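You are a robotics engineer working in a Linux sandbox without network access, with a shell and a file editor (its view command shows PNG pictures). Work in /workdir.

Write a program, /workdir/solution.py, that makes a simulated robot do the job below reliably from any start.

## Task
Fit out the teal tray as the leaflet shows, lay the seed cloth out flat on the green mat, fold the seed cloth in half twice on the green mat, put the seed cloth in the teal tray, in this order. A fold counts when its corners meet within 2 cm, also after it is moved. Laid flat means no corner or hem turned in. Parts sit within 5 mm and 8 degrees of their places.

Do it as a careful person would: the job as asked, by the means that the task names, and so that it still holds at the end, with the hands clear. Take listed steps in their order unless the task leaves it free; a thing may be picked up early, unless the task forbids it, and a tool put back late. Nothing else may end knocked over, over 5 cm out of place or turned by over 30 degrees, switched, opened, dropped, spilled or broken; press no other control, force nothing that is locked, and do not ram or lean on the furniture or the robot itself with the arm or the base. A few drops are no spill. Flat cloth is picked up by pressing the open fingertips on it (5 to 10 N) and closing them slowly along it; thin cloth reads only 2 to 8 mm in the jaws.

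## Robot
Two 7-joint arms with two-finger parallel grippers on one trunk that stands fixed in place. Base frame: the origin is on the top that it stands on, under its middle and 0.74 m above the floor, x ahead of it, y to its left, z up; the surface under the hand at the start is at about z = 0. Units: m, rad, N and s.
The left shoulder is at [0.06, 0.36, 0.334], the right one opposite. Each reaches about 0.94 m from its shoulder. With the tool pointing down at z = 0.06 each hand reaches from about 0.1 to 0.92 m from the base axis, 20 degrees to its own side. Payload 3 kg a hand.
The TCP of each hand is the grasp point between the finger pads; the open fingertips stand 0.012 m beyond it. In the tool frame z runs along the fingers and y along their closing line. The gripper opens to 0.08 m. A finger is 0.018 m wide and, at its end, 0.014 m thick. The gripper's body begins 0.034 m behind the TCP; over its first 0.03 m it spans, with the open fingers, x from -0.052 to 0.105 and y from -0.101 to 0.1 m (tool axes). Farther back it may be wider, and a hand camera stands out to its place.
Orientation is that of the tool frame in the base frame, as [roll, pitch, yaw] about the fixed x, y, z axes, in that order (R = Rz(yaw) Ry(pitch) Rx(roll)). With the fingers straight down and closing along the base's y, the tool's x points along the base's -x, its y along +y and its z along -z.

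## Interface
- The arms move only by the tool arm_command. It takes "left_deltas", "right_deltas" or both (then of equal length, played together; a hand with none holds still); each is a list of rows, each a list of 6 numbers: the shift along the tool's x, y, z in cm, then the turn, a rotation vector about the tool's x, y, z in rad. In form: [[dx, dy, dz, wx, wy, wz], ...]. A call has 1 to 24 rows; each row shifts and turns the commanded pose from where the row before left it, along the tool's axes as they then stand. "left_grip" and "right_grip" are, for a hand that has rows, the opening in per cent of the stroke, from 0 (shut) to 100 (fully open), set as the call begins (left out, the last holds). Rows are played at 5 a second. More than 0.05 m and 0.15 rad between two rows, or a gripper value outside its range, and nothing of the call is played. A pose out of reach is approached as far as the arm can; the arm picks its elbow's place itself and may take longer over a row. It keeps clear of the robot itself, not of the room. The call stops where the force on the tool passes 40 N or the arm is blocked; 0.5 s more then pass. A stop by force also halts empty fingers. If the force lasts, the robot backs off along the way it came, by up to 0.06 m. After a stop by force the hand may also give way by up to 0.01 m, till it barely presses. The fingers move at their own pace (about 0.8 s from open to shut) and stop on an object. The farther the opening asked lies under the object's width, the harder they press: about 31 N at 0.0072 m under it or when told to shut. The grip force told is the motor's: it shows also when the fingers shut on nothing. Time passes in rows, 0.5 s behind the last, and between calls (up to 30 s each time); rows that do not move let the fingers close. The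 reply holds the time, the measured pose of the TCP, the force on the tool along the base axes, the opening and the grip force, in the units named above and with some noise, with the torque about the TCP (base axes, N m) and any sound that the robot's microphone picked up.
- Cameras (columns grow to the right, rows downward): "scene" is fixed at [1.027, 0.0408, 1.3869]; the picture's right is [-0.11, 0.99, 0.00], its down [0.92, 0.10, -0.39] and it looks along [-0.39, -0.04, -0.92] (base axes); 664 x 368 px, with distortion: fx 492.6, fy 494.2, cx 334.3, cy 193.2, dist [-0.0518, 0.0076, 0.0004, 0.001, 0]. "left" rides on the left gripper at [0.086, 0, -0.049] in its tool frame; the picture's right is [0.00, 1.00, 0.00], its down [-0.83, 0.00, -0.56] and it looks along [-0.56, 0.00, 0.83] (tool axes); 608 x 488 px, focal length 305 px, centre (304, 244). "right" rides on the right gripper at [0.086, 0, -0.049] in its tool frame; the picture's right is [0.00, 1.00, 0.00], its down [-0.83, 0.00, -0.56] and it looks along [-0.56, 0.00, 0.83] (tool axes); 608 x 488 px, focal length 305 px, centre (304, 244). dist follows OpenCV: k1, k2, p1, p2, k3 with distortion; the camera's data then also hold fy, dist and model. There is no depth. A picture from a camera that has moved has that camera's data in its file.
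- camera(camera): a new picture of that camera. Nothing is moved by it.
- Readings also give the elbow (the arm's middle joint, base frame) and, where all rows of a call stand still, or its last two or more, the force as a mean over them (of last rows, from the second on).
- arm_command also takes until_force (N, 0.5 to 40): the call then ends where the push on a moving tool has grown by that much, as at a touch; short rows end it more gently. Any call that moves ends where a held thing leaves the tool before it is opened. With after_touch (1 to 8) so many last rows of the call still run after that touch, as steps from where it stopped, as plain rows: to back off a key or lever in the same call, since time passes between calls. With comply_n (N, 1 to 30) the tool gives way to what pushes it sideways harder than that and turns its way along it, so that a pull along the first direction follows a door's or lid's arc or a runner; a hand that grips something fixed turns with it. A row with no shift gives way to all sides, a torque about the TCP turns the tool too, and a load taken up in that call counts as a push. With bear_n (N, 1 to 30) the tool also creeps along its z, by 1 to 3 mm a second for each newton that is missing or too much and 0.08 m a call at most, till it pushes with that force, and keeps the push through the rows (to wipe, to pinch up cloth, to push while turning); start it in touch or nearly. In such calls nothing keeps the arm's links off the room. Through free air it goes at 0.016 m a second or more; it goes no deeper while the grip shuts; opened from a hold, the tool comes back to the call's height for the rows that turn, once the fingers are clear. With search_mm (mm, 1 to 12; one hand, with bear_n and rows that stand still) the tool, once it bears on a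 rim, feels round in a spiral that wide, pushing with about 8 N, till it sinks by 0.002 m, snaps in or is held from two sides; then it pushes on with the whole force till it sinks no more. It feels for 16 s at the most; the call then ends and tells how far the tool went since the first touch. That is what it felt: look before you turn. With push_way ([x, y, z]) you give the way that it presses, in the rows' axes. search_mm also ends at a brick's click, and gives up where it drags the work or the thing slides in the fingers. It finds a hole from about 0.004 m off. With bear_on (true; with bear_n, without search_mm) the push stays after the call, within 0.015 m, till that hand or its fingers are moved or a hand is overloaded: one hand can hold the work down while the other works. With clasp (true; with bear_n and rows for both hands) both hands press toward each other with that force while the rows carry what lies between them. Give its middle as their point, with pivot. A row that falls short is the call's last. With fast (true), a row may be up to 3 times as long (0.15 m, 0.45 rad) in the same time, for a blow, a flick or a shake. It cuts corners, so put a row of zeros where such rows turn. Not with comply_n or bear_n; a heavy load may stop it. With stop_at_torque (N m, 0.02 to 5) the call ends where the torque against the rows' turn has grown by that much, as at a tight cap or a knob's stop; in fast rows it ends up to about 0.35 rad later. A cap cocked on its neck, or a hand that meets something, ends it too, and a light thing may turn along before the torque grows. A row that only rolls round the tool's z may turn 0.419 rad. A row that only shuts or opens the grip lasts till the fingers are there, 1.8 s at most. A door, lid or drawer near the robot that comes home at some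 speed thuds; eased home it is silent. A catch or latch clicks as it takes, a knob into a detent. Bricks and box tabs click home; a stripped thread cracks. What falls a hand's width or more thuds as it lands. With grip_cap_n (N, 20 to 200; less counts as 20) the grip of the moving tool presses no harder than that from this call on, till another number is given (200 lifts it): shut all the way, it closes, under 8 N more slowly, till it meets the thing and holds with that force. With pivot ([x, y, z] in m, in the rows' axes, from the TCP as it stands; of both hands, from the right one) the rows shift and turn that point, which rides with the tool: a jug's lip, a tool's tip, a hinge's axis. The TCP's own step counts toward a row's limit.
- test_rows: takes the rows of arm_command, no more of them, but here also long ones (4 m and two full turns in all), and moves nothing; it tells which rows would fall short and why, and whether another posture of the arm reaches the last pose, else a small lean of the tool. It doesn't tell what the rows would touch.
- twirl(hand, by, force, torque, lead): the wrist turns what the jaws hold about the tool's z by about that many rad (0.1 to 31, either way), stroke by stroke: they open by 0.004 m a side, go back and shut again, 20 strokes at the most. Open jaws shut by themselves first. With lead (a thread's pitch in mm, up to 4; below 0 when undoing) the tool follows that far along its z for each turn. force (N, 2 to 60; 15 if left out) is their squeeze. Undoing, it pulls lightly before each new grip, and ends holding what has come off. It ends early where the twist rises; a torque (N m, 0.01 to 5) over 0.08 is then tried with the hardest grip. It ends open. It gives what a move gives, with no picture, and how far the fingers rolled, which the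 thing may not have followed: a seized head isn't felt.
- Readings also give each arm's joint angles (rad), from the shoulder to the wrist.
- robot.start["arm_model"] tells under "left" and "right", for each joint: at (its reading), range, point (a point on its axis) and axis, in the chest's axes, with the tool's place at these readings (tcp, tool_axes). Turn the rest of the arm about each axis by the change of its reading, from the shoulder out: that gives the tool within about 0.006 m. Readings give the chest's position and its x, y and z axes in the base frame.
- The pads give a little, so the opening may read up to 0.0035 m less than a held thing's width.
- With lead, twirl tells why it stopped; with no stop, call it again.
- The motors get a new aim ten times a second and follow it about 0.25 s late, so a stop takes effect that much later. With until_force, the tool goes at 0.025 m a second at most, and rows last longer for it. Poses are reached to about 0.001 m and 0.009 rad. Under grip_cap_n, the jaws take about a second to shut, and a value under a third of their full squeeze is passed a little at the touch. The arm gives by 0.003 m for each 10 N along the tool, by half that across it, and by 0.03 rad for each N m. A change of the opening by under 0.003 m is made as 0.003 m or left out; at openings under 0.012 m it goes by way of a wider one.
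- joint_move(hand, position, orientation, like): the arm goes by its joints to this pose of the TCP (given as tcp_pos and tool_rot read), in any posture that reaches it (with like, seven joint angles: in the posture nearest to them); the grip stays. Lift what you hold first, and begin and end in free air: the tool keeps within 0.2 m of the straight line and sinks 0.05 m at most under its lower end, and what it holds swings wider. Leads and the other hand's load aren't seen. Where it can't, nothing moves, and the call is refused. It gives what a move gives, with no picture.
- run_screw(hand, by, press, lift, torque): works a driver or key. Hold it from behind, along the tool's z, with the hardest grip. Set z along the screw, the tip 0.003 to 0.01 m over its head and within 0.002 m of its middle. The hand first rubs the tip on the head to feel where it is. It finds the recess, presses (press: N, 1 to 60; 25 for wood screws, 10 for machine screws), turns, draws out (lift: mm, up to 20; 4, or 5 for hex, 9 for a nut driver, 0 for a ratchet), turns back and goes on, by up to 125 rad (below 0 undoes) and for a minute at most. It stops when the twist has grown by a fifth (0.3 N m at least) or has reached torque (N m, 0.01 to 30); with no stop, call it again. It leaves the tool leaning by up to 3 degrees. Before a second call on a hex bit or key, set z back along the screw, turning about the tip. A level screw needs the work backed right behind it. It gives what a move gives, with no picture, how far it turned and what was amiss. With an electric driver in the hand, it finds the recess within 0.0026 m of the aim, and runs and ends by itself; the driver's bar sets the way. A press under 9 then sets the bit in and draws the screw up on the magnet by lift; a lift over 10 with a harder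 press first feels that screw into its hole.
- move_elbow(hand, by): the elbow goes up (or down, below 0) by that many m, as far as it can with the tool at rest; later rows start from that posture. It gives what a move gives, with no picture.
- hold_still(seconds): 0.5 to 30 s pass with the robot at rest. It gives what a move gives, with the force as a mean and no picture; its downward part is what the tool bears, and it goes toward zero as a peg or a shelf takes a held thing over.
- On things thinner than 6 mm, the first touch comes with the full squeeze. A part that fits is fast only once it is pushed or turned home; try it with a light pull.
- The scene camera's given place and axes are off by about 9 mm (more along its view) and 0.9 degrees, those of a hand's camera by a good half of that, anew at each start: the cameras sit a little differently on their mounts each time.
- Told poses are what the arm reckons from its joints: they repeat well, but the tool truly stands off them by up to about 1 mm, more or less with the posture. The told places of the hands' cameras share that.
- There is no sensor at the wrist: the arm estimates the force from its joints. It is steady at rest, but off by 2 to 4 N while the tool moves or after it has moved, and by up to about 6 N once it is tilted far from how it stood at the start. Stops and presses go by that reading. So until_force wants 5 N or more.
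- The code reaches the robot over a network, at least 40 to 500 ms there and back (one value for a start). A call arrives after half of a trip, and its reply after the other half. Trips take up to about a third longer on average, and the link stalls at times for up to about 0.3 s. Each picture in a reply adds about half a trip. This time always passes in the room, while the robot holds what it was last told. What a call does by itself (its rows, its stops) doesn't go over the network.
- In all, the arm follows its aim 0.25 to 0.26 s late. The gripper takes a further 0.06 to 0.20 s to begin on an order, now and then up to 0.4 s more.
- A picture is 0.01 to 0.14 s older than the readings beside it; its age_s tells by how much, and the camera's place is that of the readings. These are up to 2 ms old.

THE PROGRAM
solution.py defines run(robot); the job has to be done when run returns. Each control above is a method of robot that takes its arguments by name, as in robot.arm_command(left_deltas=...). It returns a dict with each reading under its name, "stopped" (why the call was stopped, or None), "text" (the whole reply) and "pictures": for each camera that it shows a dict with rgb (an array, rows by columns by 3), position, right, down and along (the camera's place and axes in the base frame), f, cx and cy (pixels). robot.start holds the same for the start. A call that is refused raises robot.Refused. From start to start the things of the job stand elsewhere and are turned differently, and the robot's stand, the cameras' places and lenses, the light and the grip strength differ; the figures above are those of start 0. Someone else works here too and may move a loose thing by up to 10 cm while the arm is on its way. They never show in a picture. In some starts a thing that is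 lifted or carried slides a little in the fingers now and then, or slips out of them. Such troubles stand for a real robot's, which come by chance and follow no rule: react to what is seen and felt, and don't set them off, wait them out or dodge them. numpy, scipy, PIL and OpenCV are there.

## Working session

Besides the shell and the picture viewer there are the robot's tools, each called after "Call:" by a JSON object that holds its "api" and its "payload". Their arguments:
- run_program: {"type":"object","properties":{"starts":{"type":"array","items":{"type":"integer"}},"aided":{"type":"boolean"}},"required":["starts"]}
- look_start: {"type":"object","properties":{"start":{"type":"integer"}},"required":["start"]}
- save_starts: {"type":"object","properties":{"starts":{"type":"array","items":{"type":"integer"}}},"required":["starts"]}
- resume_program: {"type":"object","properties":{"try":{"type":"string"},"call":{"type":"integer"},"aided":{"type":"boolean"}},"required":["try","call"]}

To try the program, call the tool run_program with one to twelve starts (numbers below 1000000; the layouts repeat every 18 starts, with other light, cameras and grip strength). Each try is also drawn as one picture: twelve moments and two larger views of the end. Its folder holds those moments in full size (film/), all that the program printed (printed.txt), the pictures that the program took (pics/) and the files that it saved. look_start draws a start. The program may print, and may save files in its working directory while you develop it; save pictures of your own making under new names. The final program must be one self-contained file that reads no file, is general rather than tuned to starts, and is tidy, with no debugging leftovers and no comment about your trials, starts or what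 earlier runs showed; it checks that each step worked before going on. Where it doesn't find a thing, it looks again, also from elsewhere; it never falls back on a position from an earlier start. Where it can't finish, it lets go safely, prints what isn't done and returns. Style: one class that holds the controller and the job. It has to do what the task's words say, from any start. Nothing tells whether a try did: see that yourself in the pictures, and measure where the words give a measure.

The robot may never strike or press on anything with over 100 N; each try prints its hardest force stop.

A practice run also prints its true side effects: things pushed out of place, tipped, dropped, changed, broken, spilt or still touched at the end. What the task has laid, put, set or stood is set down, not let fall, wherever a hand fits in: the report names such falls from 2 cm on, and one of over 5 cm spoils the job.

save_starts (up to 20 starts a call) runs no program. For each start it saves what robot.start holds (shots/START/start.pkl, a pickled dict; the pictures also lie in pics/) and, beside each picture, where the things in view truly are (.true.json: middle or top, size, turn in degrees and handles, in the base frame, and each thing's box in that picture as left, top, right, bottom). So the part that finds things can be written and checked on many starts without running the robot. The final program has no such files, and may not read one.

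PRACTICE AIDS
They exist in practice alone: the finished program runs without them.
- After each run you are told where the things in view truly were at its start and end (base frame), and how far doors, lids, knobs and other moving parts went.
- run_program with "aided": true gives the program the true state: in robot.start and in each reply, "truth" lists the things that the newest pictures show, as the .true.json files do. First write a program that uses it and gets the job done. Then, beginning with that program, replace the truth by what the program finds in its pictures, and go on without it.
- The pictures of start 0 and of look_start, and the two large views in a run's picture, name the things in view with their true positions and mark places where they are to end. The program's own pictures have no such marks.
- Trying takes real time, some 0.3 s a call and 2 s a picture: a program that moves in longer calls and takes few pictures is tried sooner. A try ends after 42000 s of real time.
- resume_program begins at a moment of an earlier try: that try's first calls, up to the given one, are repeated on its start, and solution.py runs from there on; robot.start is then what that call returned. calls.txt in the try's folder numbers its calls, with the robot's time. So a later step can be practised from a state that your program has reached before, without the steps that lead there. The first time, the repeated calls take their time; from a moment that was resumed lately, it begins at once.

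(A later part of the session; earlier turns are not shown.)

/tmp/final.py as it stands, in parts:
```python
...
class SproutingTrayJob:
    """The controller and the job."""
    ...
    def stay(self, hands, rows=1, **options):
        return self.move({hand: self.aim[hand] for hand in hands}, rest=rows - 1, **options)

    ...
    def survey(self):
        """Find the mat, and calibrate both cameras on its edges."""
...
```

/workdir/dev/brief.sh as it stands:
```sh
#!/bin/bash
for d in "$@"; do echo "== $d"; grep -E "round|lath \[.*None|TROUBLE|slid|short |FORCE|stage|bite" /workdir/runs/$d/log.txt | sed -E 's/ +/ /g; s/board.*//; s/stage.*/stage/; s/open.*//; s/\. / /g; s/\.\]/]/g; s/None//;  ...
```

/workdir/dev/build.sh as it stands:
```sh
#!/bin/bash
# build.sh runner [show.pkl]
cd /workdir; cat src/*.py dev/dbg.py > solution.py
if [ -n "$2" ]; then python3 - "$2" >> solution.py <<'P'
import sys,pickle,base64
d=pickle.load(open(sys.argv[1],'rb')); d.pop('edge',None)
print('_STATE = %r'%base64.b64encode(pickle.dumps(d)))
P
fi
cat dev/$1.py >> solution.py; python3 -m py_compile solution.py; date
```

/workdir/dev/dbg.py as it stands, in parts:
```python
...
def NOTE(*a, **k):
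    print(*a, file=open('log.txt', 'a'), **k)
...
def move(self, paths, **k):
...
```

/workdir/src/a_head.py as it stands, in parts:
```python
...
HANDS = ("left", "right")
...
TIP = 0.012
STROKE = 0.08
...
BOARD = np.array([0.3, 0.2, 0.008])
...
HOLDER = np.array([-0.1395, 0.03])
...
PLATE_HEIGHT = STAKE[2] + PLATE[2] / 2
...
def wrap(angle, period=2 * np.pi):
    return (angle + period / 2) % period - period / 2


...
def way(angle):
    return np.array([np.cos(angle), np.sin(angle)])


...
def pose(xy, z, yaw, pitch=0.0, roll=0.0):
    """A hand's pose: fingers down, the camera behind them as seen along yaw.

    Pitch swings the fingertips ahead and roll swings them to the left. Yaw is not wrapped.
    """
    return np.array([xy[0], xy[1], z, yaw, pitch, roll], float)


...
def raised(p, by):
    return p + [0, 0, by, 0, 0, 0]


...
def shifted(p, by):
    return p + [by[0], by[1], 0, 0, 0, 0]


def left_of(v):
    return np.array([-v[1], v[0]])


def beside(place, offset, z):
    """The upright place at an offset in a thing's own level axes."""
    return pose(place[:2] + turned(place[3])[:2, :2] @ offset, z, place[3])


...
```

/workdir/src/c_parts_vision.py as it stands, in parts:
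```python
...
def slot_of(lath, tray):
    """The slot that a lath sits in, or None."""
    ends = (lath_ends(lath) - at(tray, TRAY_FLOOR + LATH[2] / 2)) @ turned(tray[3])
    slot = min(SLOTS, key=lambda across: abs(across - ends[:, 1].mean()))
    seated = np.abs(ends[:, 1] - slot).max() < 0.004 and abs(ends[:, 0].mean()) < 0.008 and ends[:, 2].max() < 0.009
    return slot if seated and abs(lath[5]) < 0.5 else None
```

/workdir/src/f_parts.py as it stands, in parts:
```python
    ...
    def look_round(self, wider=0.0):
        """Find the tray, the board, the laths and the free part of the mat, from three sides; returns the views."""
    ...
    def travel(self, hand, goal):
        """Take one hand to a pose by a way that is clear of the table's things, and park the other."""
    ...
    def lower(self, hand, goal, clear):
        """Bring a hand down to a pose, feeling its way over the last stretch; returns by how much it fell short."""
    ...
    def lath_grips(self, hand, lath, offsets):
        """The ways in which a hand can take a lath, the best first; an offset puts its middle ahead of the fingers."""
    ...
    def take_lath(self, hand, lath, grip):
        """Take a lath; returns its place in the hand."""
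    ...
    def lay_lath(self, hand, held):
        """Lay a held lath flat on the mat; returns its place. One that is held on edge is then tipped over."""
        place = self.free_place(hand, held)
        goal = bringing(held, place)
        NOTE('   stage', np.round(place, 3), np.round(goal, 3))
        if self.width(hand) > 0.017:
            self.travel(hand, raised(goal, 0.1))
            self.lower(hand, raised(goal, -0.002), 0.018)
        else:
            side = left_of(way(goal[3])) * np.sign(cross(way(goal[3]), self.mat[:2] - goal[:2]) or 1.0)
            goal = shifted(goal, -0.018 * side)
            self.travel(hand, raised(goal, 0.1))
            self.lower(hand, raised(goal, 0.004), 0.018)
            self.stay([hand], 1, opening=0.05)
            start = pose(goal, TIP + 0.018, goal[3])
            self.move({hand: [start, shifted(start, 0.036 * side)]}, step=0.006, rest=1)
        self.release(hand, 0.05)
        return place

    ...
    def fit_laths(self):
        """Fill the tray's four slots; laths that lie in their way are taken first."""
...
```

```bash
cd /workdir && dev/brief.sh 144_start112 | head -14 | cut -c1-420
```

```text
== 144_start112
 266.9 round | lath [528 398 31] [ 4 -11 18]  ([0.528, 0.399, 0.03], 94.0, 10)| lath [ 560 -285 21] [-0 0 -4]  ([0.56, -0.287, 0.022], 90.0, 0)| lath [523 451 15] [ 3 -0 -85]  ([0.523, 0.45, 0.016], 19.0, 90)| lath [601 391 39] [ 7 -10 34]  ([0.599, 0.388, 0.03], 97.0, 11)| bite 6.0 |TROUBLE a lath could not be taken
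315.0 round | lath [531 402 12] [ 5 1 -4]  ([0.527, 0.403, 0.03], 97.0, 11)| lath [ 560 -285 20] [-0 -0 -5]  ([0.56, -0.287, 0.022], 90.0, 0)| lath [523 452 20] [ 3 -0 81]  ([0.523, 0.45, 0.016], 20.0, 90)| lath [600 394 31] [14 -9 -9]  ([0.598, 0.393, 0.03], 104.0, 11)| bite 9.0 | stage| bite 9.0 | short 0.9
409.4 round | lath [528 410 16] [ 11 -2 -19]  ([0.528, 0.41, 0.016], 100.0, 13)| lath [ 561 -286 21] [ 0 -0 37]  ([0.56, -0.287, 0.022], 90.0, 0)| lath [523 452 15] [ 3 -1 -85]  ([0.523, 0.451, 0.016], 17.0, 90)| bite 12.0 | stage| bite 9.0 | stage
498.9 round | lath [528 410 15] [ 10 -2 -21]  ([0.528, 0.41, 0.016], 100.0, 13)| lath [ 561 -287 21] [-0 0 37]  ([0.56, -0.287, 0.022], 90.0, 0)| lath [664 101 16] [-85 2 83]  ([0.665, 0.1, 0.012], -175.0, 90)| bite 6.0 | stage| bite 9.0 | short 0.5
585.2 round | lath [ 560 -285 21] [-0 0 -4]  ([0.56, -0.287, 0.022], 90.0, 0)| lath [664 101 15] [-85 1 88]  ([0.665, 0.1, 0.012], -175.0, 90)| bite 12.0 | stage| bite 9.0 | stage
671.7 round | lath [494 -54 13] [-6 -0 86]  ([0.494, -0.054, 0.012], -96.0, 90)| lath [ 561 -287 21] [-0 -0 37]  ([0.56, -0.287, 0.022], 90.0, 0)| bite 12.0 | stage| bite 9.0 | short 0.1
769.5 round | lath [ 560 -285 21] [-0 0 -8]  ([0.56, -0.287, 0.022], 90.0, 0)| bite 9.0 |TROUBLE slipped
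811.0 round | lath [ 558 -282 20] [ 1 -0 -4]  ([0.559, -0.284, 0.022], 91.0, 0)| bite 9.0 | stage|TROUBLE slipped
851.8 round | lath [ 575 -234 16] [-8 -0 39]  ([0.575, -0.235, 0.022], 82.0, 0)| bite 6.0 | stage| bite 9.0 | short 0.7
951.5 round | lath [532 295 11] [ 4 -0 -30]  ([0.533, 0.296, 0.01], -86.0, 0)| bite 6.0 | stage| bite 9.0 | short -0.0
1036.7 round | lath [532 299 11] [ 4 -0 -31]  ([0.532, 0.3, 0.01], -86.0, 0)| bite 6.0 | stage| bite 9.0 | short 0.2
1121.0 round |
```

```bash
cd /workdir && python3 - <<'E'
def sub(path, old, new):
    s=open(path).read(); assert s.count(old)==1,(path,old,s.count(old)); open(path,'w').write(s.replace(old,new))
F='/workdir/src/f_parts.py'; C='/workdir/src/c_parts_vision.py'
sub(C,"return slot if seated and abs(lath[5]) < 0.5 else None","return slot if seated and abs(lath[5]) < (0.75 if ends[:, 2].mean() < 0.003 else 0.5) else None")
sub(F,'''            start = pose(goal, TIP + 0.018, goal[3])
            self.move({hand: [start, shifted(start, 0.036 * side)]}, step=0.006, rest=1)
''','''            arc = ((0.0, 0.014), (0.017, 0.014), (0.023, 0.0185), (0.03, 0.021), (0.036, 0.0215))
            self.move({hand: [pose(goal[:2] + aside * side, TIP + z, goal[3]) for aside, z in arc]}, step=0.004, rest=1)
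''')
E
cat > dev/r_crowd.py <<'E'

def run(robot):
    job = SproutingTrayJob(robot); job.survey(); job.look_round()
    job.label = beside(job.board, HOLDER, BOARD[2] + PLATE_HEIGHT)
    k = int(robot.start['pictures']['scene']['f'] * 10) % 4
    NOTE('stage variant', k)
    try:
        for l in [l for l in job.laths if abs(l[5]) > 1.2 and l[2] < 0.017]:
            hand, grip = [(h, g) for h in (HANDS if k % 2 else HANDS[::-1]) for g in job.lath_grips(h, l, (0.0, 0.03))[:1]][0]
            job.lay_lath(hand, job.take_lath(hand, l, grip)); NOTE('slid over by', hand)
    except Trouble as e:
        NOTE('TROUBLE', e)
    on = sorted([l for l in job.laths if l[2] > 0.017 and abs(wrap(l[3] - job.board[3], np.pi)) < 0.03], key=lambda l: l[1])[:2]
    a, b = on; yaw = wrap(a[3], np.pi); v = left_of(way(yaw)); gap = (b - a)[:2] @ v - 0.024
    p = pose(a[:2] - 0.03 * v, 0.019 + TIP, yaw)
    job.move({'right': job.aim['right']}, opening=STROKE); job.travel('right', raised(p, 0.1)); job.stay(['right'], 2, opening=0.0)
    job.lower('right', p, 0.03); job.move({'right': shifted(p, (gap + 0.004 + (0.002 if k < 2 else -0.005)) * v)}, step=0.004, rest=1)
    job.move({'right': [shifted(job.aim['right'], -0.004 * v), raised(job.aim['right'], 0.08)]}, step=0.02)
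    seat = job.seat_lath
    try:
        job.fit_laths()
    except Trouble as e:
        print(e)
E
dev/build.sh r_crowd
```

```text
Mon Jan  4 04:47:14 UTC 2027
```

Call:
{"api": "run_program", "payload": {"starts": [4,17,22,35], "aided": true}}

```text
start 4: the program ran to its end; ended at 774 s after 360 calls; force stops 0; side effects: none; picture: runs/145_start4/film.png
truly, at the start (base frame, m): teal tray middle [0.522, 0.372, 0.016], turned 94.0 degrees; bamboo lath middle [0.356, -0.233, 0.006], turned 4.0 degrees; bamboo lath middle [0.56, -0.287, 0.022], turned 90.0 degrees; bamboo lath middle [0.56, -0.233, 0.022], turned 90.0 degrees; bamboo lath middle [0.577, -0.146, 0.012], turned 175.0 degrees; white seed label middle [0.391, -0.23, 0.049], turned 90.0 degrees; seed cloth middle [0.447, 0.104, 0.026], its own corners [[0.55, 0.122, 0.013], [0.466, 0.117, 0.001], [0.357, 0.12, 0.001], [0.464, 0.063, 0.04]], 15% lying open; green mat top [0.51, 0.055, 0.0], turned 90.0 degrees; teal tray top [0.528, 0.372, 0.016], turned 94.0 degrees; parts board middle [0.53, -0.26, 0.014], turned 90.0 degrees
truly, at the end (base frame, m): teal tray middle [0.521, 0.374, 0.016], turned 93.0 degrees; bamboo lath middle [0.526, 0.402, 0.01], turned 93.0 degrees; bamboo lath middle [0.533, 0.298, 0.01], turned -87.0 degrees; bamboo lath middle [0.529, 0.35, 0.01], turned 93.0 degrees; bamboo lath middle [0.523, 0.453, 0.01], turned -87.0 degrees; white seed label middle [0.391, -0.23, 0.049], turned 90.0 degrees; seed cloth middle [0.447, 0.104, 0.026], its own corners [[0.55, 0.122, 0.013], [0.466, 0.117, 0.001], [0.357, 0.12, 0.001], [0.464, 0.063, 0.04]], 15% lying open; green mat top [0.51, 0.055, 0.0], turned 90.0 degrees; teal tray top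 [0.528, 0.375, 0.016], turned 93.0 degrees; parts board middle [0.53, -0.26, 0.014], turned 90.0 degrees

start 17: the program ran to its end; ended at 793 s after 432 calls; force stops 0; side effects: none; picture: runs/145_start17/film.png
truly, at the start (base frame, m): teal tray middle [0.522, 0.37, 0.016], turned 86.0 degrees; bamboo lath middle [0.461, -0.39, 0.012], turned -86.0 degrees; bamboo lath middle [0.539, -0.297, 0.022], turned 95.0 degrees; bamboo lath middle [0.535, -0.243, 0.022], turned 95.0 degrees; bamboo lath middle [0.529, -0.156, 0.006], turned -85.0 degrees; white seed label middle [0.366, -0.255, 0.049], turned 95.0 degrees; seed cloth middle [0.513, 0.03, 0.025], its own corners [[0.621, 0.017, 0.031], [0.548, 0.04, 0.001], [0.424, 0.037, 0.001], [0.541, 0.002, 0.033]], 15% lying open; green mat top [0.51, 0.055, 0.0], turned 90.0 degrees; teal tray top [0.529, 0.37, 0.016], turned 86.0 degrees; parts board middle [0.507, -0.273, 0.014], turned 95.0 degrees; leaflet middle [0.189, 0.063, 0.133], turned 84.0 degrees
truly, at the end (base frame, m): teal tray middle [0.522, 0.371, 0.016], turned 86.0 degrees; bamboo lath middle [0.53, 0.397, 0.01], turned 86.0 degrees; bamboo lath middle [0.537, -0.269, 0.022], turned 95.0 degrees; bamboo lath middle [0.534, -0.238, 0.022], turned 95.0 degrees; bamboo lath middle [0.533, 0.448, 0.01], turned -93.0 degrees; white seed label middle [0.366, -0.255, 0.049], turned 95.0 degrees; seed cloth middle [0.513, 0.03, 0.025], its own corners [[0.621, 0.017, 0.031], [0.548, 0.04, 0.001], [0.424, 0.037, 0.001], [0.541, 0.002, 0.033]], 15% lying open; green mat top [0.51, 0.055, 0.0], turned 90.0 degrees; teal tray top [0.529, 0.37, 0.016], turned 86.0 degrees; parts board middle [0.507, -0.273, 0.014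], turned 95.0 degrees
the laths are not all in their slots

start 22: the program ran to its end; ended at 514 s after 289 calls; force stops 0; side effects: none; picture: runs/145_start22/film.png
truly, at the start (base frame, m): teal tray middle [0.522, 0.372, 0.016], turned 94.0 degrees; bamboo lath middle [0.356, -0.233, 0.006], turned 4.0 degrees; bamboo lath middle [0.56, -0.287, 0.022], turned 90.0 degrees; bamboo lath middle [0.56, -0.233, 0.022], turned 90.0 degrees; bamboo lath middle [0.577, -0.146, 0.012], turned 175.0 degrees; white seed label middle [0.391, -0.23, 0.049], turned 90.0 degrees; seed cloth middle [0.447, 0.104, 0.026], its own corners [[0.55, 0.122, 0.013], [0.466, 0.117, 0.001], [0.357, 0.12, 0.001], [0.464, 0.063, 0.04]], 15% lying open; green mat top [0.51, 0.055, 0.0], turned 90.0 degrees; teal tray top [0.528, 0.372, 0.016], turned 94.0 degrees; parts board middle [0.53, -0.26, 0.014], turned 90.0 degrees
truly, at the end (base frame, m): teal tray middle [0.521, 0.373, 0.016], turned 94.0 degrees; bamboo lath middle [0.526, 0.4, 0.01], turned 93.0 degrees; bamboo lath middle [0.532, 0.296, 0.01], turned -86.0 degrees; bamboo lath middle [0.53, 0.348, 0.01], turned 93.0 degrees; bamboo lath middle [0.523, 0.452, 0.01], turned -87.0 degrees; white seed label middle [0.391, -0.23, 0.049], turned 90.0 degrees; seed cloth middle [0.447, 0.104, 0.026], its own corners [[0.55, 0.122, 0.013], [0.466, 0.117, 0.001], [0.357, 0.12, 0.001], [0.464, 0.063, 0.04]], 15% lying open; green mat top [0.51, 0.055, 0.0], turned 90.0 degrees; teal tray top [0.528, 0.373, 0.016], turned 94.0 degrees; parts board middle [0.53, -0.26, 0.014], turned 90.0 degrees

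start 35: the program ran to its end; ended at 616 s after 340 calls; force stops 0; side effects: none; picture: runs/145_start35/film.png
truly, at the start (base frame, m): teal tray middle [0.522, 0.37, 0.016], turned 86.0 degrees; bamboo lath middle [0.461, -0.39, 0.012], turned -86.0 degrees; bamboo lath middle [0.539, -0.297, 0.022], turned 95.0 degrees; bamboo lath middle [0.535, -0.243, 0.022], turned 95.0 degrees; bamboo lath middle [0.529, -0.156, 0.006], turned -85.0 degrees; white seed label middle [0.366, -0.255, 0.049], turned 95.0 degrees; seed cloth middle [0.513, 0.03, 0.025], its own corners [[0.621, 0.017, 0.031], [0.548, 0.04, 0.001], [0.424, 0.037, 0.001], [0.541, 0.002, 0.033]], 15% lying open; green mat top [0.51, 0.055, 0.0], turned 90.0 degrees; teal tray top [0.529, 0.37, 0.016], turned 86.0 degrees; parts board middle [0.507, -0.273, 0.014], turned 95.0 degrees; leaflet middle [0.189, 0.063, 0.133], turned 84.0 degrees
truly, at the end (base frame, m): teal tray middle [0.522, 0.372, 0.016], turned 86.0 degrees; bamboo lath middle [0.534, 0.451, 0.01], turned 86.0 degrees; bamboo lath middle [0.523, 0.295, 0.01], turned 86.0 degrees; bamboo lath middle [0.528, 0.346, 0.01], turned 86.0 degrees; bamboo lath middle [0.53, 0.397, 0.01], turned -94.0 degrees; white seed label middle [0.366, -0.255, 0.049], turned 95.0 degrees; seed cloth middle [0.513, 0.03, 0.025], its own corners [[0.621, 0.017, 0.031], [0.548, 0.04, 0.001], [0.424, 0.037, 0.001], [0.541, 0.002, 0.033]], 15% lying open; green mat top [0.51, 0.055, 0.0], turned 90.0 degrees; teal tray top [0.529, 0.372, 0.016], turned 86.0 degrees; parts board middle [0.507, -0.273, 0.014], turned 95.0 degrees
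```

```bash
cd /workdir && dev/brief.sh 145_start4 145_start17 145_start22 145_start35 | sed -E 's/\(\[([-0-9.]+), ([-0-9.]+), [-0-9.]+\], [-0-9.]+, /(\2 /g; s/lath //g; s/ +/ /g' | cut -c1-330 | head -50
```

```text
== 145_start4
 25.5 round | [ 560 -231 22] [0 0 6] (-0.233 0)| [ 560 -287 20] [-0 1 38] (-0.287 0)| [ 577 -147 14] [-1 -0 82] (-0.146 90)| [ 355 -232 7] [-86 0 0] (-0.233 0)|stage| bite 12.0 | stage|slid over by left
112.4 round | [ 560 -258 23] [ 0 0 -8] (-0.26 0)| [ 355 -231 8] [-85 -2 -10] (-0.233 0)| [661 94 7] [-89 0 0] (0.094 0)| [ 559 -232 24] [ 0 0 -3] (-0.233 0)| bite 9.0 |TROUBLE a could not be taken
161.8 round | [ 562 -258 10] [ 0 0 -5] (-0.26 0)| [ 356 -231 8] [-85 -2 -10] (-0.233 0)| [599 37 7] [-91 0 0] (0.038 0)| [ 561 -230 17] [ 1 -0 32] (-0.233 0)| bite 9.0 | short -0.7
226.7 round | [ 560 -258 24] [ 0 0 -9] (-0.26 0)| [ 356 -230 8] [-85 -2 -10] (-0.233 0)| [ 560 -231 23] [ 0 0 -9] (-0.233 0)| bite 7.9 | stage| bite 9.0 | short -1.2
323.7 round | [ 560 -258 24] [ 0 0 -9] (-0.26 0)| [ 560 -229 27] [ 0 -0 -39] (-0.233 0)| slide [ 560 -258 24] [ 0 -25] 9 4| 352.4 slid r [ 561 -289 39] F[1 1 2] w0.0 g25 | rt315
367.2 round | [ 560 -258 24] [ 0 1 -9] (-0.26 0)| [ 559 -231 23] [ 0 0 -9] (-0.233 0)| slide [ 560 -258 24] [ 0 -25] 9 4| 397.5 slid r [ 563 -289 34] F[2 0 2] w0.0 g28 | rt356
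412.4 round | [ 560 -259 24] [ 0 0 -7] (-0.261 0)| [ 560 -232 24] [-0 -0 49] (-0.233 0)| slide [ 560 -259 24] [ 0 -25] 9 4| 440.8 slid r [ 556 -290 42] F[2 2 2] w0.0 g29 | rt393
455.6 round | [ 560 -260 18] [-0 0 35] (-0.261 0)| [ 560 -230 21] [0 0 7] (-0.233 0)| bite 1.8 |TROUBLE a could not be taken
502.8 round | [ 561 -255 13] [-0 0 71] (-0.261 0)| [ 560 -230 22] [0 0 4] (-0.233 0)| bite 6.9 |TROUBLE a could not be taken
549.7 round | [ 561 -231 16] [ 0 -0 39] (-0.233 0)| [ 561 -262 6] [ 0 -1 1] (-0.261 0)| slide [ 561 -231 16] [-0 25] 10 6| 578.2 slid r [ 560 -198 40] F[0 0 6] w0.0 g27 | rt514
596.0 round | [ 561 -207 21] [4 1 0] (-0.209 0)| [ 560 -262 20] [ -0 0 -23] (-0.261 0)| bite 9.0 | short -1.9
669.8 round | [ 560 -259 21] [-0 1 2] (-0.261 0)| bite 9.0 | stage| bite 9.0 | short 0.4
772.3 round |
== 145_start17
 22.0 round | [ 534 -242 22] [ 5 0 -4] (-0.243 0)| [ 539 -295 22] [5 0 5] (-0.297 0)| [ 530 -158 11] [ 5 -0 -15] (-0.156 0)| [ 461 -391 15] [ 5 -2 86] (-0.39 90)|stage| bite 12.0 | stage|slid over by right
92.7 round | [ 534 -239 25] [ 5 -0 -43] (-0.242 0)| [ 530 -158 11] [ 5 -0 -15] (-0.156 0)| [565 176 7] [0 0 0] (0.177 180)| [ 536 -268 21] [ 5 -0 -4] (-0.266 0)| bite 9.0 |TROUBLE a could not be taken
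135.9 round | [ 537 -267 19] [ 5 0 54] (-0.266 0)| [488 227 7] [0 0 0] (0.228 180)| [ 530 -158 11] [ 5 0 -13] (-0.156 0)| [ 534 -240 23] [5 1 4] (-0.242 0)| bite 7.6 | short 0.2
196.7 round | [ 534 -239 24] [ 5 -0 -43] (-0.242 0)| [488 227 7] [0 0 0] (0.228 180)| [ 536 -268 22] [ 5 0 -12] (-0.266 0)| bite 9.0 | short 0.6
250.5 round | [ 534 -239 24] [ 5 -0 -43] (-0.242 0)| [ 536 -267 21] [ 5 0 -4] (-0.266 0)| slide [ 534 -239 24] [-2 25] 10 6| 275.2 slid r [ 535 -210 36] F[ 0 -2 2] w0.0 g20 | rt260
286.8 round | [ 534 -239 26] [ 5 1 -42] (-0.242 0)| [ 536 -267 21] [ 5 -0 -3] (-0.266 0)| slide [ 534 -239 26] [-2 25] 9 6| 310.4 slid r [ 536 -211 38] F[ 0 -4 1] w0.0 g20 | rt291
322.0 round | [ 534 -239 25] [ 5 -0 -43] (-0.242 0)| [ 536 -267 21] [ 5 -0 -4] (-0.266 0)| slide [ 534 -239 25] [-2 25] 9 6| 347.1 slid r [ 538 -212 36] F[-1 -2 1] w0.0 g20 | rt326
360.1 round | [ 536 -264 23] [ 5 1 -4] (-0.266 0)| [ 544 -235 21] [ 5 0 -3] (-0.238 0)| slide [ 536 -264 23] [ 2 -25] 10 4| 384.5 slid r [ 534 -292 38] F[-1 -1 3] w0.0 g20 | rt361
396.3 round | [ 537 -265 29] [ 5 0 -30] (-0.269 0)| [ 534 -236 22] [5 0 1] (-0.238 0)| bite 1.9 |TROUBLE a could not be taken
439.2 round | [ 537 -265 25] [ 5 -0 8] (-0.269 0)| [ 533 -236 24] [ 5 -1 1] (-0.238 0)| slide [ 537 -265 25] [ 2 -25] 9 4| 463.3 slid r [ 536 -300 37] F[0 0 0] w0.0 g18 | rt434
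475.0 round | [ 537 -266 31] [ 5 2 45] (-0.269 0)| [ 534 -236 22] [ 5 0 -4] (-0.238 0)| bite 5.6 |TROUBLE a could not be taken
516.9 round | [ 538 -266 33] [ 5 -0 48] (-0.269 0)| [ 533 -236 23] [ 5 -1 1] (-0.238 0)| bite 3.6 |TROUBLE a could not be taken
559.4 round | [ 535 -237 15] [ 5 -0 39] (-0.238 0)| [ 537 -266 29] [ 5 -0 36] (-0.269 0)| slide [ 537 -266 29] [ 2 -25] 8 4| 582.4 slid r [ 544 -302 41] F[0 0 2] w0.0 g20 | rt537
596.2 round | [ 537 -266 31] [ 5 2 45] (-0.269 0)| [ 534 -236 21] [ 5 1 -4] (-0.238 0)| bite 4.8 |TROUBLE a could not be taken
636.6 round | [ 537 -265 27] [ 5 -0 5] (-0.269 0)| [ 535 -236 23] [5 1 3] (-0.238 0)| slide [ 537 -265 27] [ 2 -25] 8 4| 663.0 slid r [ 547 -295 37] F[-1 0 2] w0.0 g21 | rt612
674.7 round | [ 538 -266 33] [ 5 0 46] (-0.269 0)| [ 534 -236 21] [ 5 0 -0] (-0.238 0)| bite 6.0 |TROUBLE a could not be taken
716.5 round | [ 537 -265 28] [5 0 6] (-0.269 0)| [ 534 -236 24] [5 0 2] (-0.238 0)| bite 1.8 |TROUBLE a could not be taken
758.9 round | [ 534 -237 15] [ 5 -0 39] (-0.238 0)| [ 538 -266 29] [ 5 -0 37] (-0.269 0)| slide [ 538 -266 29] [ 2 -25] 8 4| 780.8 slid r [ 545 -301 41] F[-1 0 1] w0.0 g20 | rt715
792.4 round | [ 538 -266 33] [ 5 0 46] (-0.269 0)| [ 534 -236 21] [ 5 0 -0] (-0.238 0)|
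== 145_start22
 21.7 round | [ 560 -286 21] [-0 0 -8] (-0.287 0)| [ 560 -232 22] [-0 0 -6] (-0.233 0)| [ 578 -147 15] [-1 -0 84] (-0.146 90)| [ 356 -231 8] [-85 -3 -12] (-0.233 0)|stage| bite 12.0 | stage|slid over by left
97.3 round | [ 561 -254 20] [-0 -0 51] (-0.253 0)| [ 356 -230 8] [-85 -3 -11] (-0.233 0)| [661 93 7] [-90 0 0] (0.094 0)| [ 560 -226 25] [ -0 -0 -39] (-0.229 0)| bite 9.0 | short -0.3
151.3 round | [ 561 -254 21] [-0 -0 -2] (-0.253 0)| [ 356 -230 8] [-85 -3 -11] (-0.233 0)| [ 560 -226 25] [ -0 -0 -42] (-0.229 0)| bite 7.3 |TROUBLE a could not be taken
191.9 round | [ 562 -253 16] [-0 -1 -9] (-0.253 0)| [ 288 -228 7] [-83 0 0] (-0.229 0)| [ 560 -227 27] [ 0 0 -48] (-0.229 0)| bite 9.0 | stage| bite 9.0 | short -1.0
276.3 round | [ 561 -254 21] [-0 -0 51] (-0.253 0)| [ 560 -226 25] [ -0 -1 -42] (-0.229 0)| slide [ 561 -254 21] [ -0 -25] 10 3| 303.4 slid r [ 563 -282 40] F[-2 4 6] w0.0 g24 | rt295
314.8 round | [ 560 -228 21] [-0 0 1] (-0.229 0)| [ 561 -275 21] [-4 0 -2] (-0.277 0)| bite 9.0 |TROUBLE a could not be taken
358.7 round | [ 561 -276 21] [ -4 0 -13] (-0.277 0)| [ 560 -227 23] [-2 1 6] (-0.229 0)| bite 9.0 | short 3.8
418.3 round | [ 561 -275 21] [-4 0 -4] (-0.277 0)| bite 9.0 | stage| bite 9.0 | short -1.3
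513.1 round |
== 145_start35
 21.9 round | [ 534 -243 18] [ 5 0 43] (-0.243 0)| [ 539 -295 22] [5 0 4] (-0.297 0)| [ 530 -158 11] [ 5 0 -15] (-0.156 0)| [ 460 -390 13] [ 4 0 83] (-0.39 90)|stage| bite 12.0 | stage|TROUBLE slipped
75.1 round | [ 537 -270 25] [ 5 0 -3] (-0.272 0)| [ 535 -242 22] [ 5 1 -6] (-0.243 0)| [ 530 -158 11] [ 5 0 -16] (-0.156 0)| [ 460 -388 14] [ 4 0 83] (-0.388 90)| bite 12.0 | stage| bite 9.0 | short 0.8
173.1 round | [ 537 -270 25] [ 5 0 -2] (-0.272 0)| [ 534 -242 22] [ 5 0 -1] (-0.243 0)| [ 530 -158 11] [ 5 0 -15] (-0.156 0)| bite 4.7 | stage| bite 9.0 | short 1.1
264.4 round | [ 538 -269 25] [ 5 0 -3] (-0.272 0)| [ 534 -242 22] [5 0 1] (-0.243 0)| slide [ 538 -269 25] [ 2 -25] 9 4| 288.9 slid r [ 537 -303 40] F[-2 0 1] w0.0 g24 | rt276
300.8 round | [ 537 -270 26] [ 5 0 -4] (-0.272 0)| [ 535 -242 23] [ 5 0 -8] (-0.243 0)| slide [ 537 -270 26] [ 2 -25] 9 4| 325.5 slid r [ 543 -303 39] F[0 2 1] w0.0 g22 | rt311
```

```bash
cd /workdir && ls && wc -l src/*.py && cat src/a_head.py && ls dev | head -100
```

```text
__pycache__
dev
pics
runs
shots
solution.py
src
start0
v
   194 src/a_head.py
   161 src/b_vision.py
   217 src/c_parts_vision.py
   234 src/d_cloth_vision.py
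   244 src/e_class.py
   508 src/f_parts.py
   515 src/g_cloth.py
    51 src/h_job.py
  2124 total
"""Fit out the sprouting tray, lay the seed cloth flat, fold it twice and put it in the tray."""
from contextlib import suppress
from itertools import combinations, product
from types import SimpleNamespace

import cv2
import numpy as np
from scipy.optimize import least_squares
from scipy.spatial.transform import Rotation

HANDS = ("left", "right")
SIDE = {"left": 1.0, "right": -1.0}
OTHER = {"left": "right", "right": "left"}
UP = np.array([0.0, 0.0, 1.0])
ROWS = 24

# The hand, in its tool frame (m).
TIP = 0.012
STROKE = 0.08
CAMERA_MOUNT = np.array([0.086, 0.0, -0.049])
FLIP = np.diag([-1.0, 1.0, -1.0])
HAND_BOXES = (((-0.034, -0.101, -0.12), (0.034, 0.101, -0.034)),
              ((-0.052, -0.025, -0.12), (0.105, 0.025, -0.034)))
# From the shoulder to the wrist: any nearer, and the elbow swings back to the wall.
REACH = (0.35, 0.79)
SAFE_HEIGHT = 0.17
# Nearer to its shoulder than this, an arm is too stiff to press gently on the table.
STIFF_RANGE = 0.425

# The things of the job (m).
CLOTH = 0.313
TRAY = np.array([0.229, 0.229, 0.031])
TRAY_FLOOR = 0.004
SLOTS = (0.078, 0.026, -0.026, -0.078)
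POCKET = np.array([-0.1218, 0.0])
POCKET_FLOOR = 0.012
POCKET_THROAT = 0.0295
BOARD = np.array([0.3, 0.2, 0.008])
RIBS = (-0.04, 0.1)
HOLDER = np.array([-0.1395, 0.03])
LATH = np.array([0.218, 0.024, 0.012])
PLATE = np.array([0.002, 0.056, 0.032])
STAKE = np.array([0.002, 0.014, 0.05])
PLATE_HEIGHT = STAKE[2] + PLATE[2] / 2

# How hard the fingertips press on cloth that they pinch up (N).
PINCH_FORCE = 8
# A pinch across a hem: how far inside it the inner fingertip stands, and the opening (m).
HEM_DEPTH = 0.034
HEM_OPENING = 0.044
# The opening with which the folded cloth is taken, and what four layers read at least in the jaws.
WIDE_OPENING = 0.07
FOUR_LAYERS = 0.0025
# The opening that straddles the folded cloth's ridge, and how much deeper than the spine that then sits in the jaws.
RIDGE_OPENING = 0.06
RIDGE_DEPTH = 0.008
# How far inside a hem the shut fingers stand as they begin to smooth it out.
SWEEP_DEPTH = 0.085
# The height at which the fingers glide just clear of one layer of cloth, and their opening then.
GLIDE_HEIGHT = 0.0158
GLIDE_OPENING = 0.025
# The skew of the flat cloth that makes up for how its layers shift as the second fold is laid down.
BEST_SKEW = -0.004

STEPS = ("fit out the tray", "lay the cloth flat", "fold the cloth twice", "put the cloth in the tray")
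# How often a thing is tried: a single step, one part of the tray, passes and
# sweeps in laying the cloth flat, and fresh starts with the cloth.
GIVE_UP = 4
PART_TRIES = 14
PASSES = 24
SWEEPS = 6
FRESH_STARTS = 8

# The mat's colour as log(G/R), log(G/B); every picture is balanced to it.
MAT_CHROMA = np.array([0.27, 0.16])


# ---------------------------------------------------------------- geometry

def unit(v):
    v = np.asarray(v, float)
    return v / np.maximum(np.linalg.norm(v, axis=-1, keepdims=True), 1e-12)


def wrap(angle, period=2 * np.pi):
    return (angle + period / 2) % period - period / 2


def ramp(values, low, high):
    return np.clip((values - low) / (high - low), 0, 1)


def heading(v):
    return float(np.arctan2(v[1], v[0]))


def way(angle):
    return np.array([np.cos(angle), np.sin(angle)])


def cross(a, b):
    return a[..., 0] * b[..., 1] - a[..., 1] * b[..., 0]


def at(xy, z):
    xy = np.asarray(xy, float)[..., :2]
    return np.concatenate([xy, np.broadcast_to(z, xy.shape[:-1])[..., None]], -1)


def turned(yaw, pitch=0.0, roll=0.0):
    return Rotation.from_euler("xyz", [roll, pitch, yaw]).as_matrix()


def pose(xy, z, yaw, pitch=0.0, roll=0.0):
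    """A hand's pose: fingers down, the camera behind them as seen along yaw.

    Pitch swings the fingertips ahead and roll swings them to the left. Yaw is not wrapped.
    """
    return np.array([xy[0], xy[1], z, yaw, pitch, roll], float)


def leaning(xy, z, yaw, lean):
    """A pose whose fingertips are swung away from the robot, whatever its yaw."""
    return pose(xy, z, yaw, lean * np.cos(yaw), -lean * np.sin(yaw))


def tool_axes(p):
    return Rotation.from_euler("yxz", [-p[4], p[5], p[3]]).as_matrix() @ FLIP


def raised(p, by):
    return p + [0, 0, by, 0, 0, 0]


def backed(p, by):
    """A pose drawn back along its fingers."""
    return p - [*(by * tool_axes(p)[:, 2]), 0, 0, 0]


def shifted(p, by):
    return p + [by[0], by[1], 0, 0, 0, 0]


def left_of(v):
    return np.array([-v[1], v[0]])


def beside(place, offset, z):
    """The upright place at an offset in a thing's own level axes."""
    return pose(place[:2] + turned(place[3])[:2, :2] @ offset, z, place[3])


def bringing(held, goal):
    """The hand's pose that has a thing at a goal, given the thing's place in the hand's upright axes."""
    p = pose(goal, goal[2], goal[3] - held[3], held[4] - goal[4], goal[5])
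    p[:3] -= tool_axes(p) @ FLIP @ held[:3]
    return p


def camera_pose(xy, z, yaw, pitch=0.0, roll=0.0):
    """The pose that puts a hand's camera at a point."""
    p = pose(xy, z, yaw, pitch, roll)
    p[:3] -= tool_axes(p) @ CAMERA_MOUNT
    return p


def in_steps(paths, step):
    """The hands' paths, cut alike into steps that are short enough for a row."""
    lines = {hand: [path[:1]] for hand, path in paths.items()}
    for leg in range(1, len(next(iter(paths.values())))):
        spans = [path[leg] - path[leg - 1] for path in paths.values()]
        count = max(max(np.linalg.norm(span[:3]) / step, np.linalg.norm(span[3:]) / 0.125, 1) for span in spans)
        for hand, path in paths.items():
            lines[hand].append(np.linspace(path[leg - 1], path[leg], int(np.ceil(count)) + 1)[1:])
    return {hand: np.vstack(line) for hand, line in lines.items()}


def outline(corners, spacing, inset=0.0):
    """Points along a level polygon (anticlockwise), with their tangents and outward normals."""
    points, tangents = [], []
    for a, b in zip(corners, np.roll(corners, -1, 0)):
        length = np.linalg.norm(b - a)
        steps = np.linspace(inset, length - inset, spacing)[:, None]
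        points.append(a + steps * unit(b - a))
        tangents.append(np.tile(unit(b - a), (spacing, 1)))
    tangents = np.vstack(tangents)
    return np.vstack(points), tangents, np.cross(tangents, UP)


def rectangle(centre, yaw, length, width, z=0.0):
    signs = np.array([[-1, -1], [1, -1], [1, 1], [-1, 1]])
    return at(np.asarray(centre)[:2] + (signs * [length / 2, width / 2]) @ turned(yaw)[:2, :2].T, z)


a1.py
a1_run.py
a2.py
base.py
brief.sh
build.sh
cal006.pkl
callof.py
dbg.py
ed.py
final.py
flap.py
fold2.py
g2.py
last.sh
mk.sh
mkset.py
mkstate.py
mont.py
old
pt.py
pv.py
r_all.py
r_cloth.py
r_cloth2.py
r_crowd.py
r_drop.py
r_flat.py
r_hem.py
r_hem2.py
r_parts.py
r_pinch.py
r_twice.py
see.sh
shows.sh
st.py
stow.py
sum.sh
sv.sh
t_as.py
t_att.py
t_cal.py
t_cl.py
t_cut.py
t_edge.py
t_f1.py
t_f2.py
t_f3.py
t_find.py
t_flatpics.py
t_force.py
t_g.py
t_gap.py
t_hand.py
t_label.py
t_m.py
t_off.py
t_pair.py
t_parts.py
t_pass.py
t_pk.py
t_pk2.py
t_pk3.py
t_r.py
t_rid.py
t_roll.py
t_rounds.py
t_shear.py
t_shear2.py
t_size.py
t_sp.py
t_stage.py
t_stow.py
t_sw.py
t_v.py
tools.py
```

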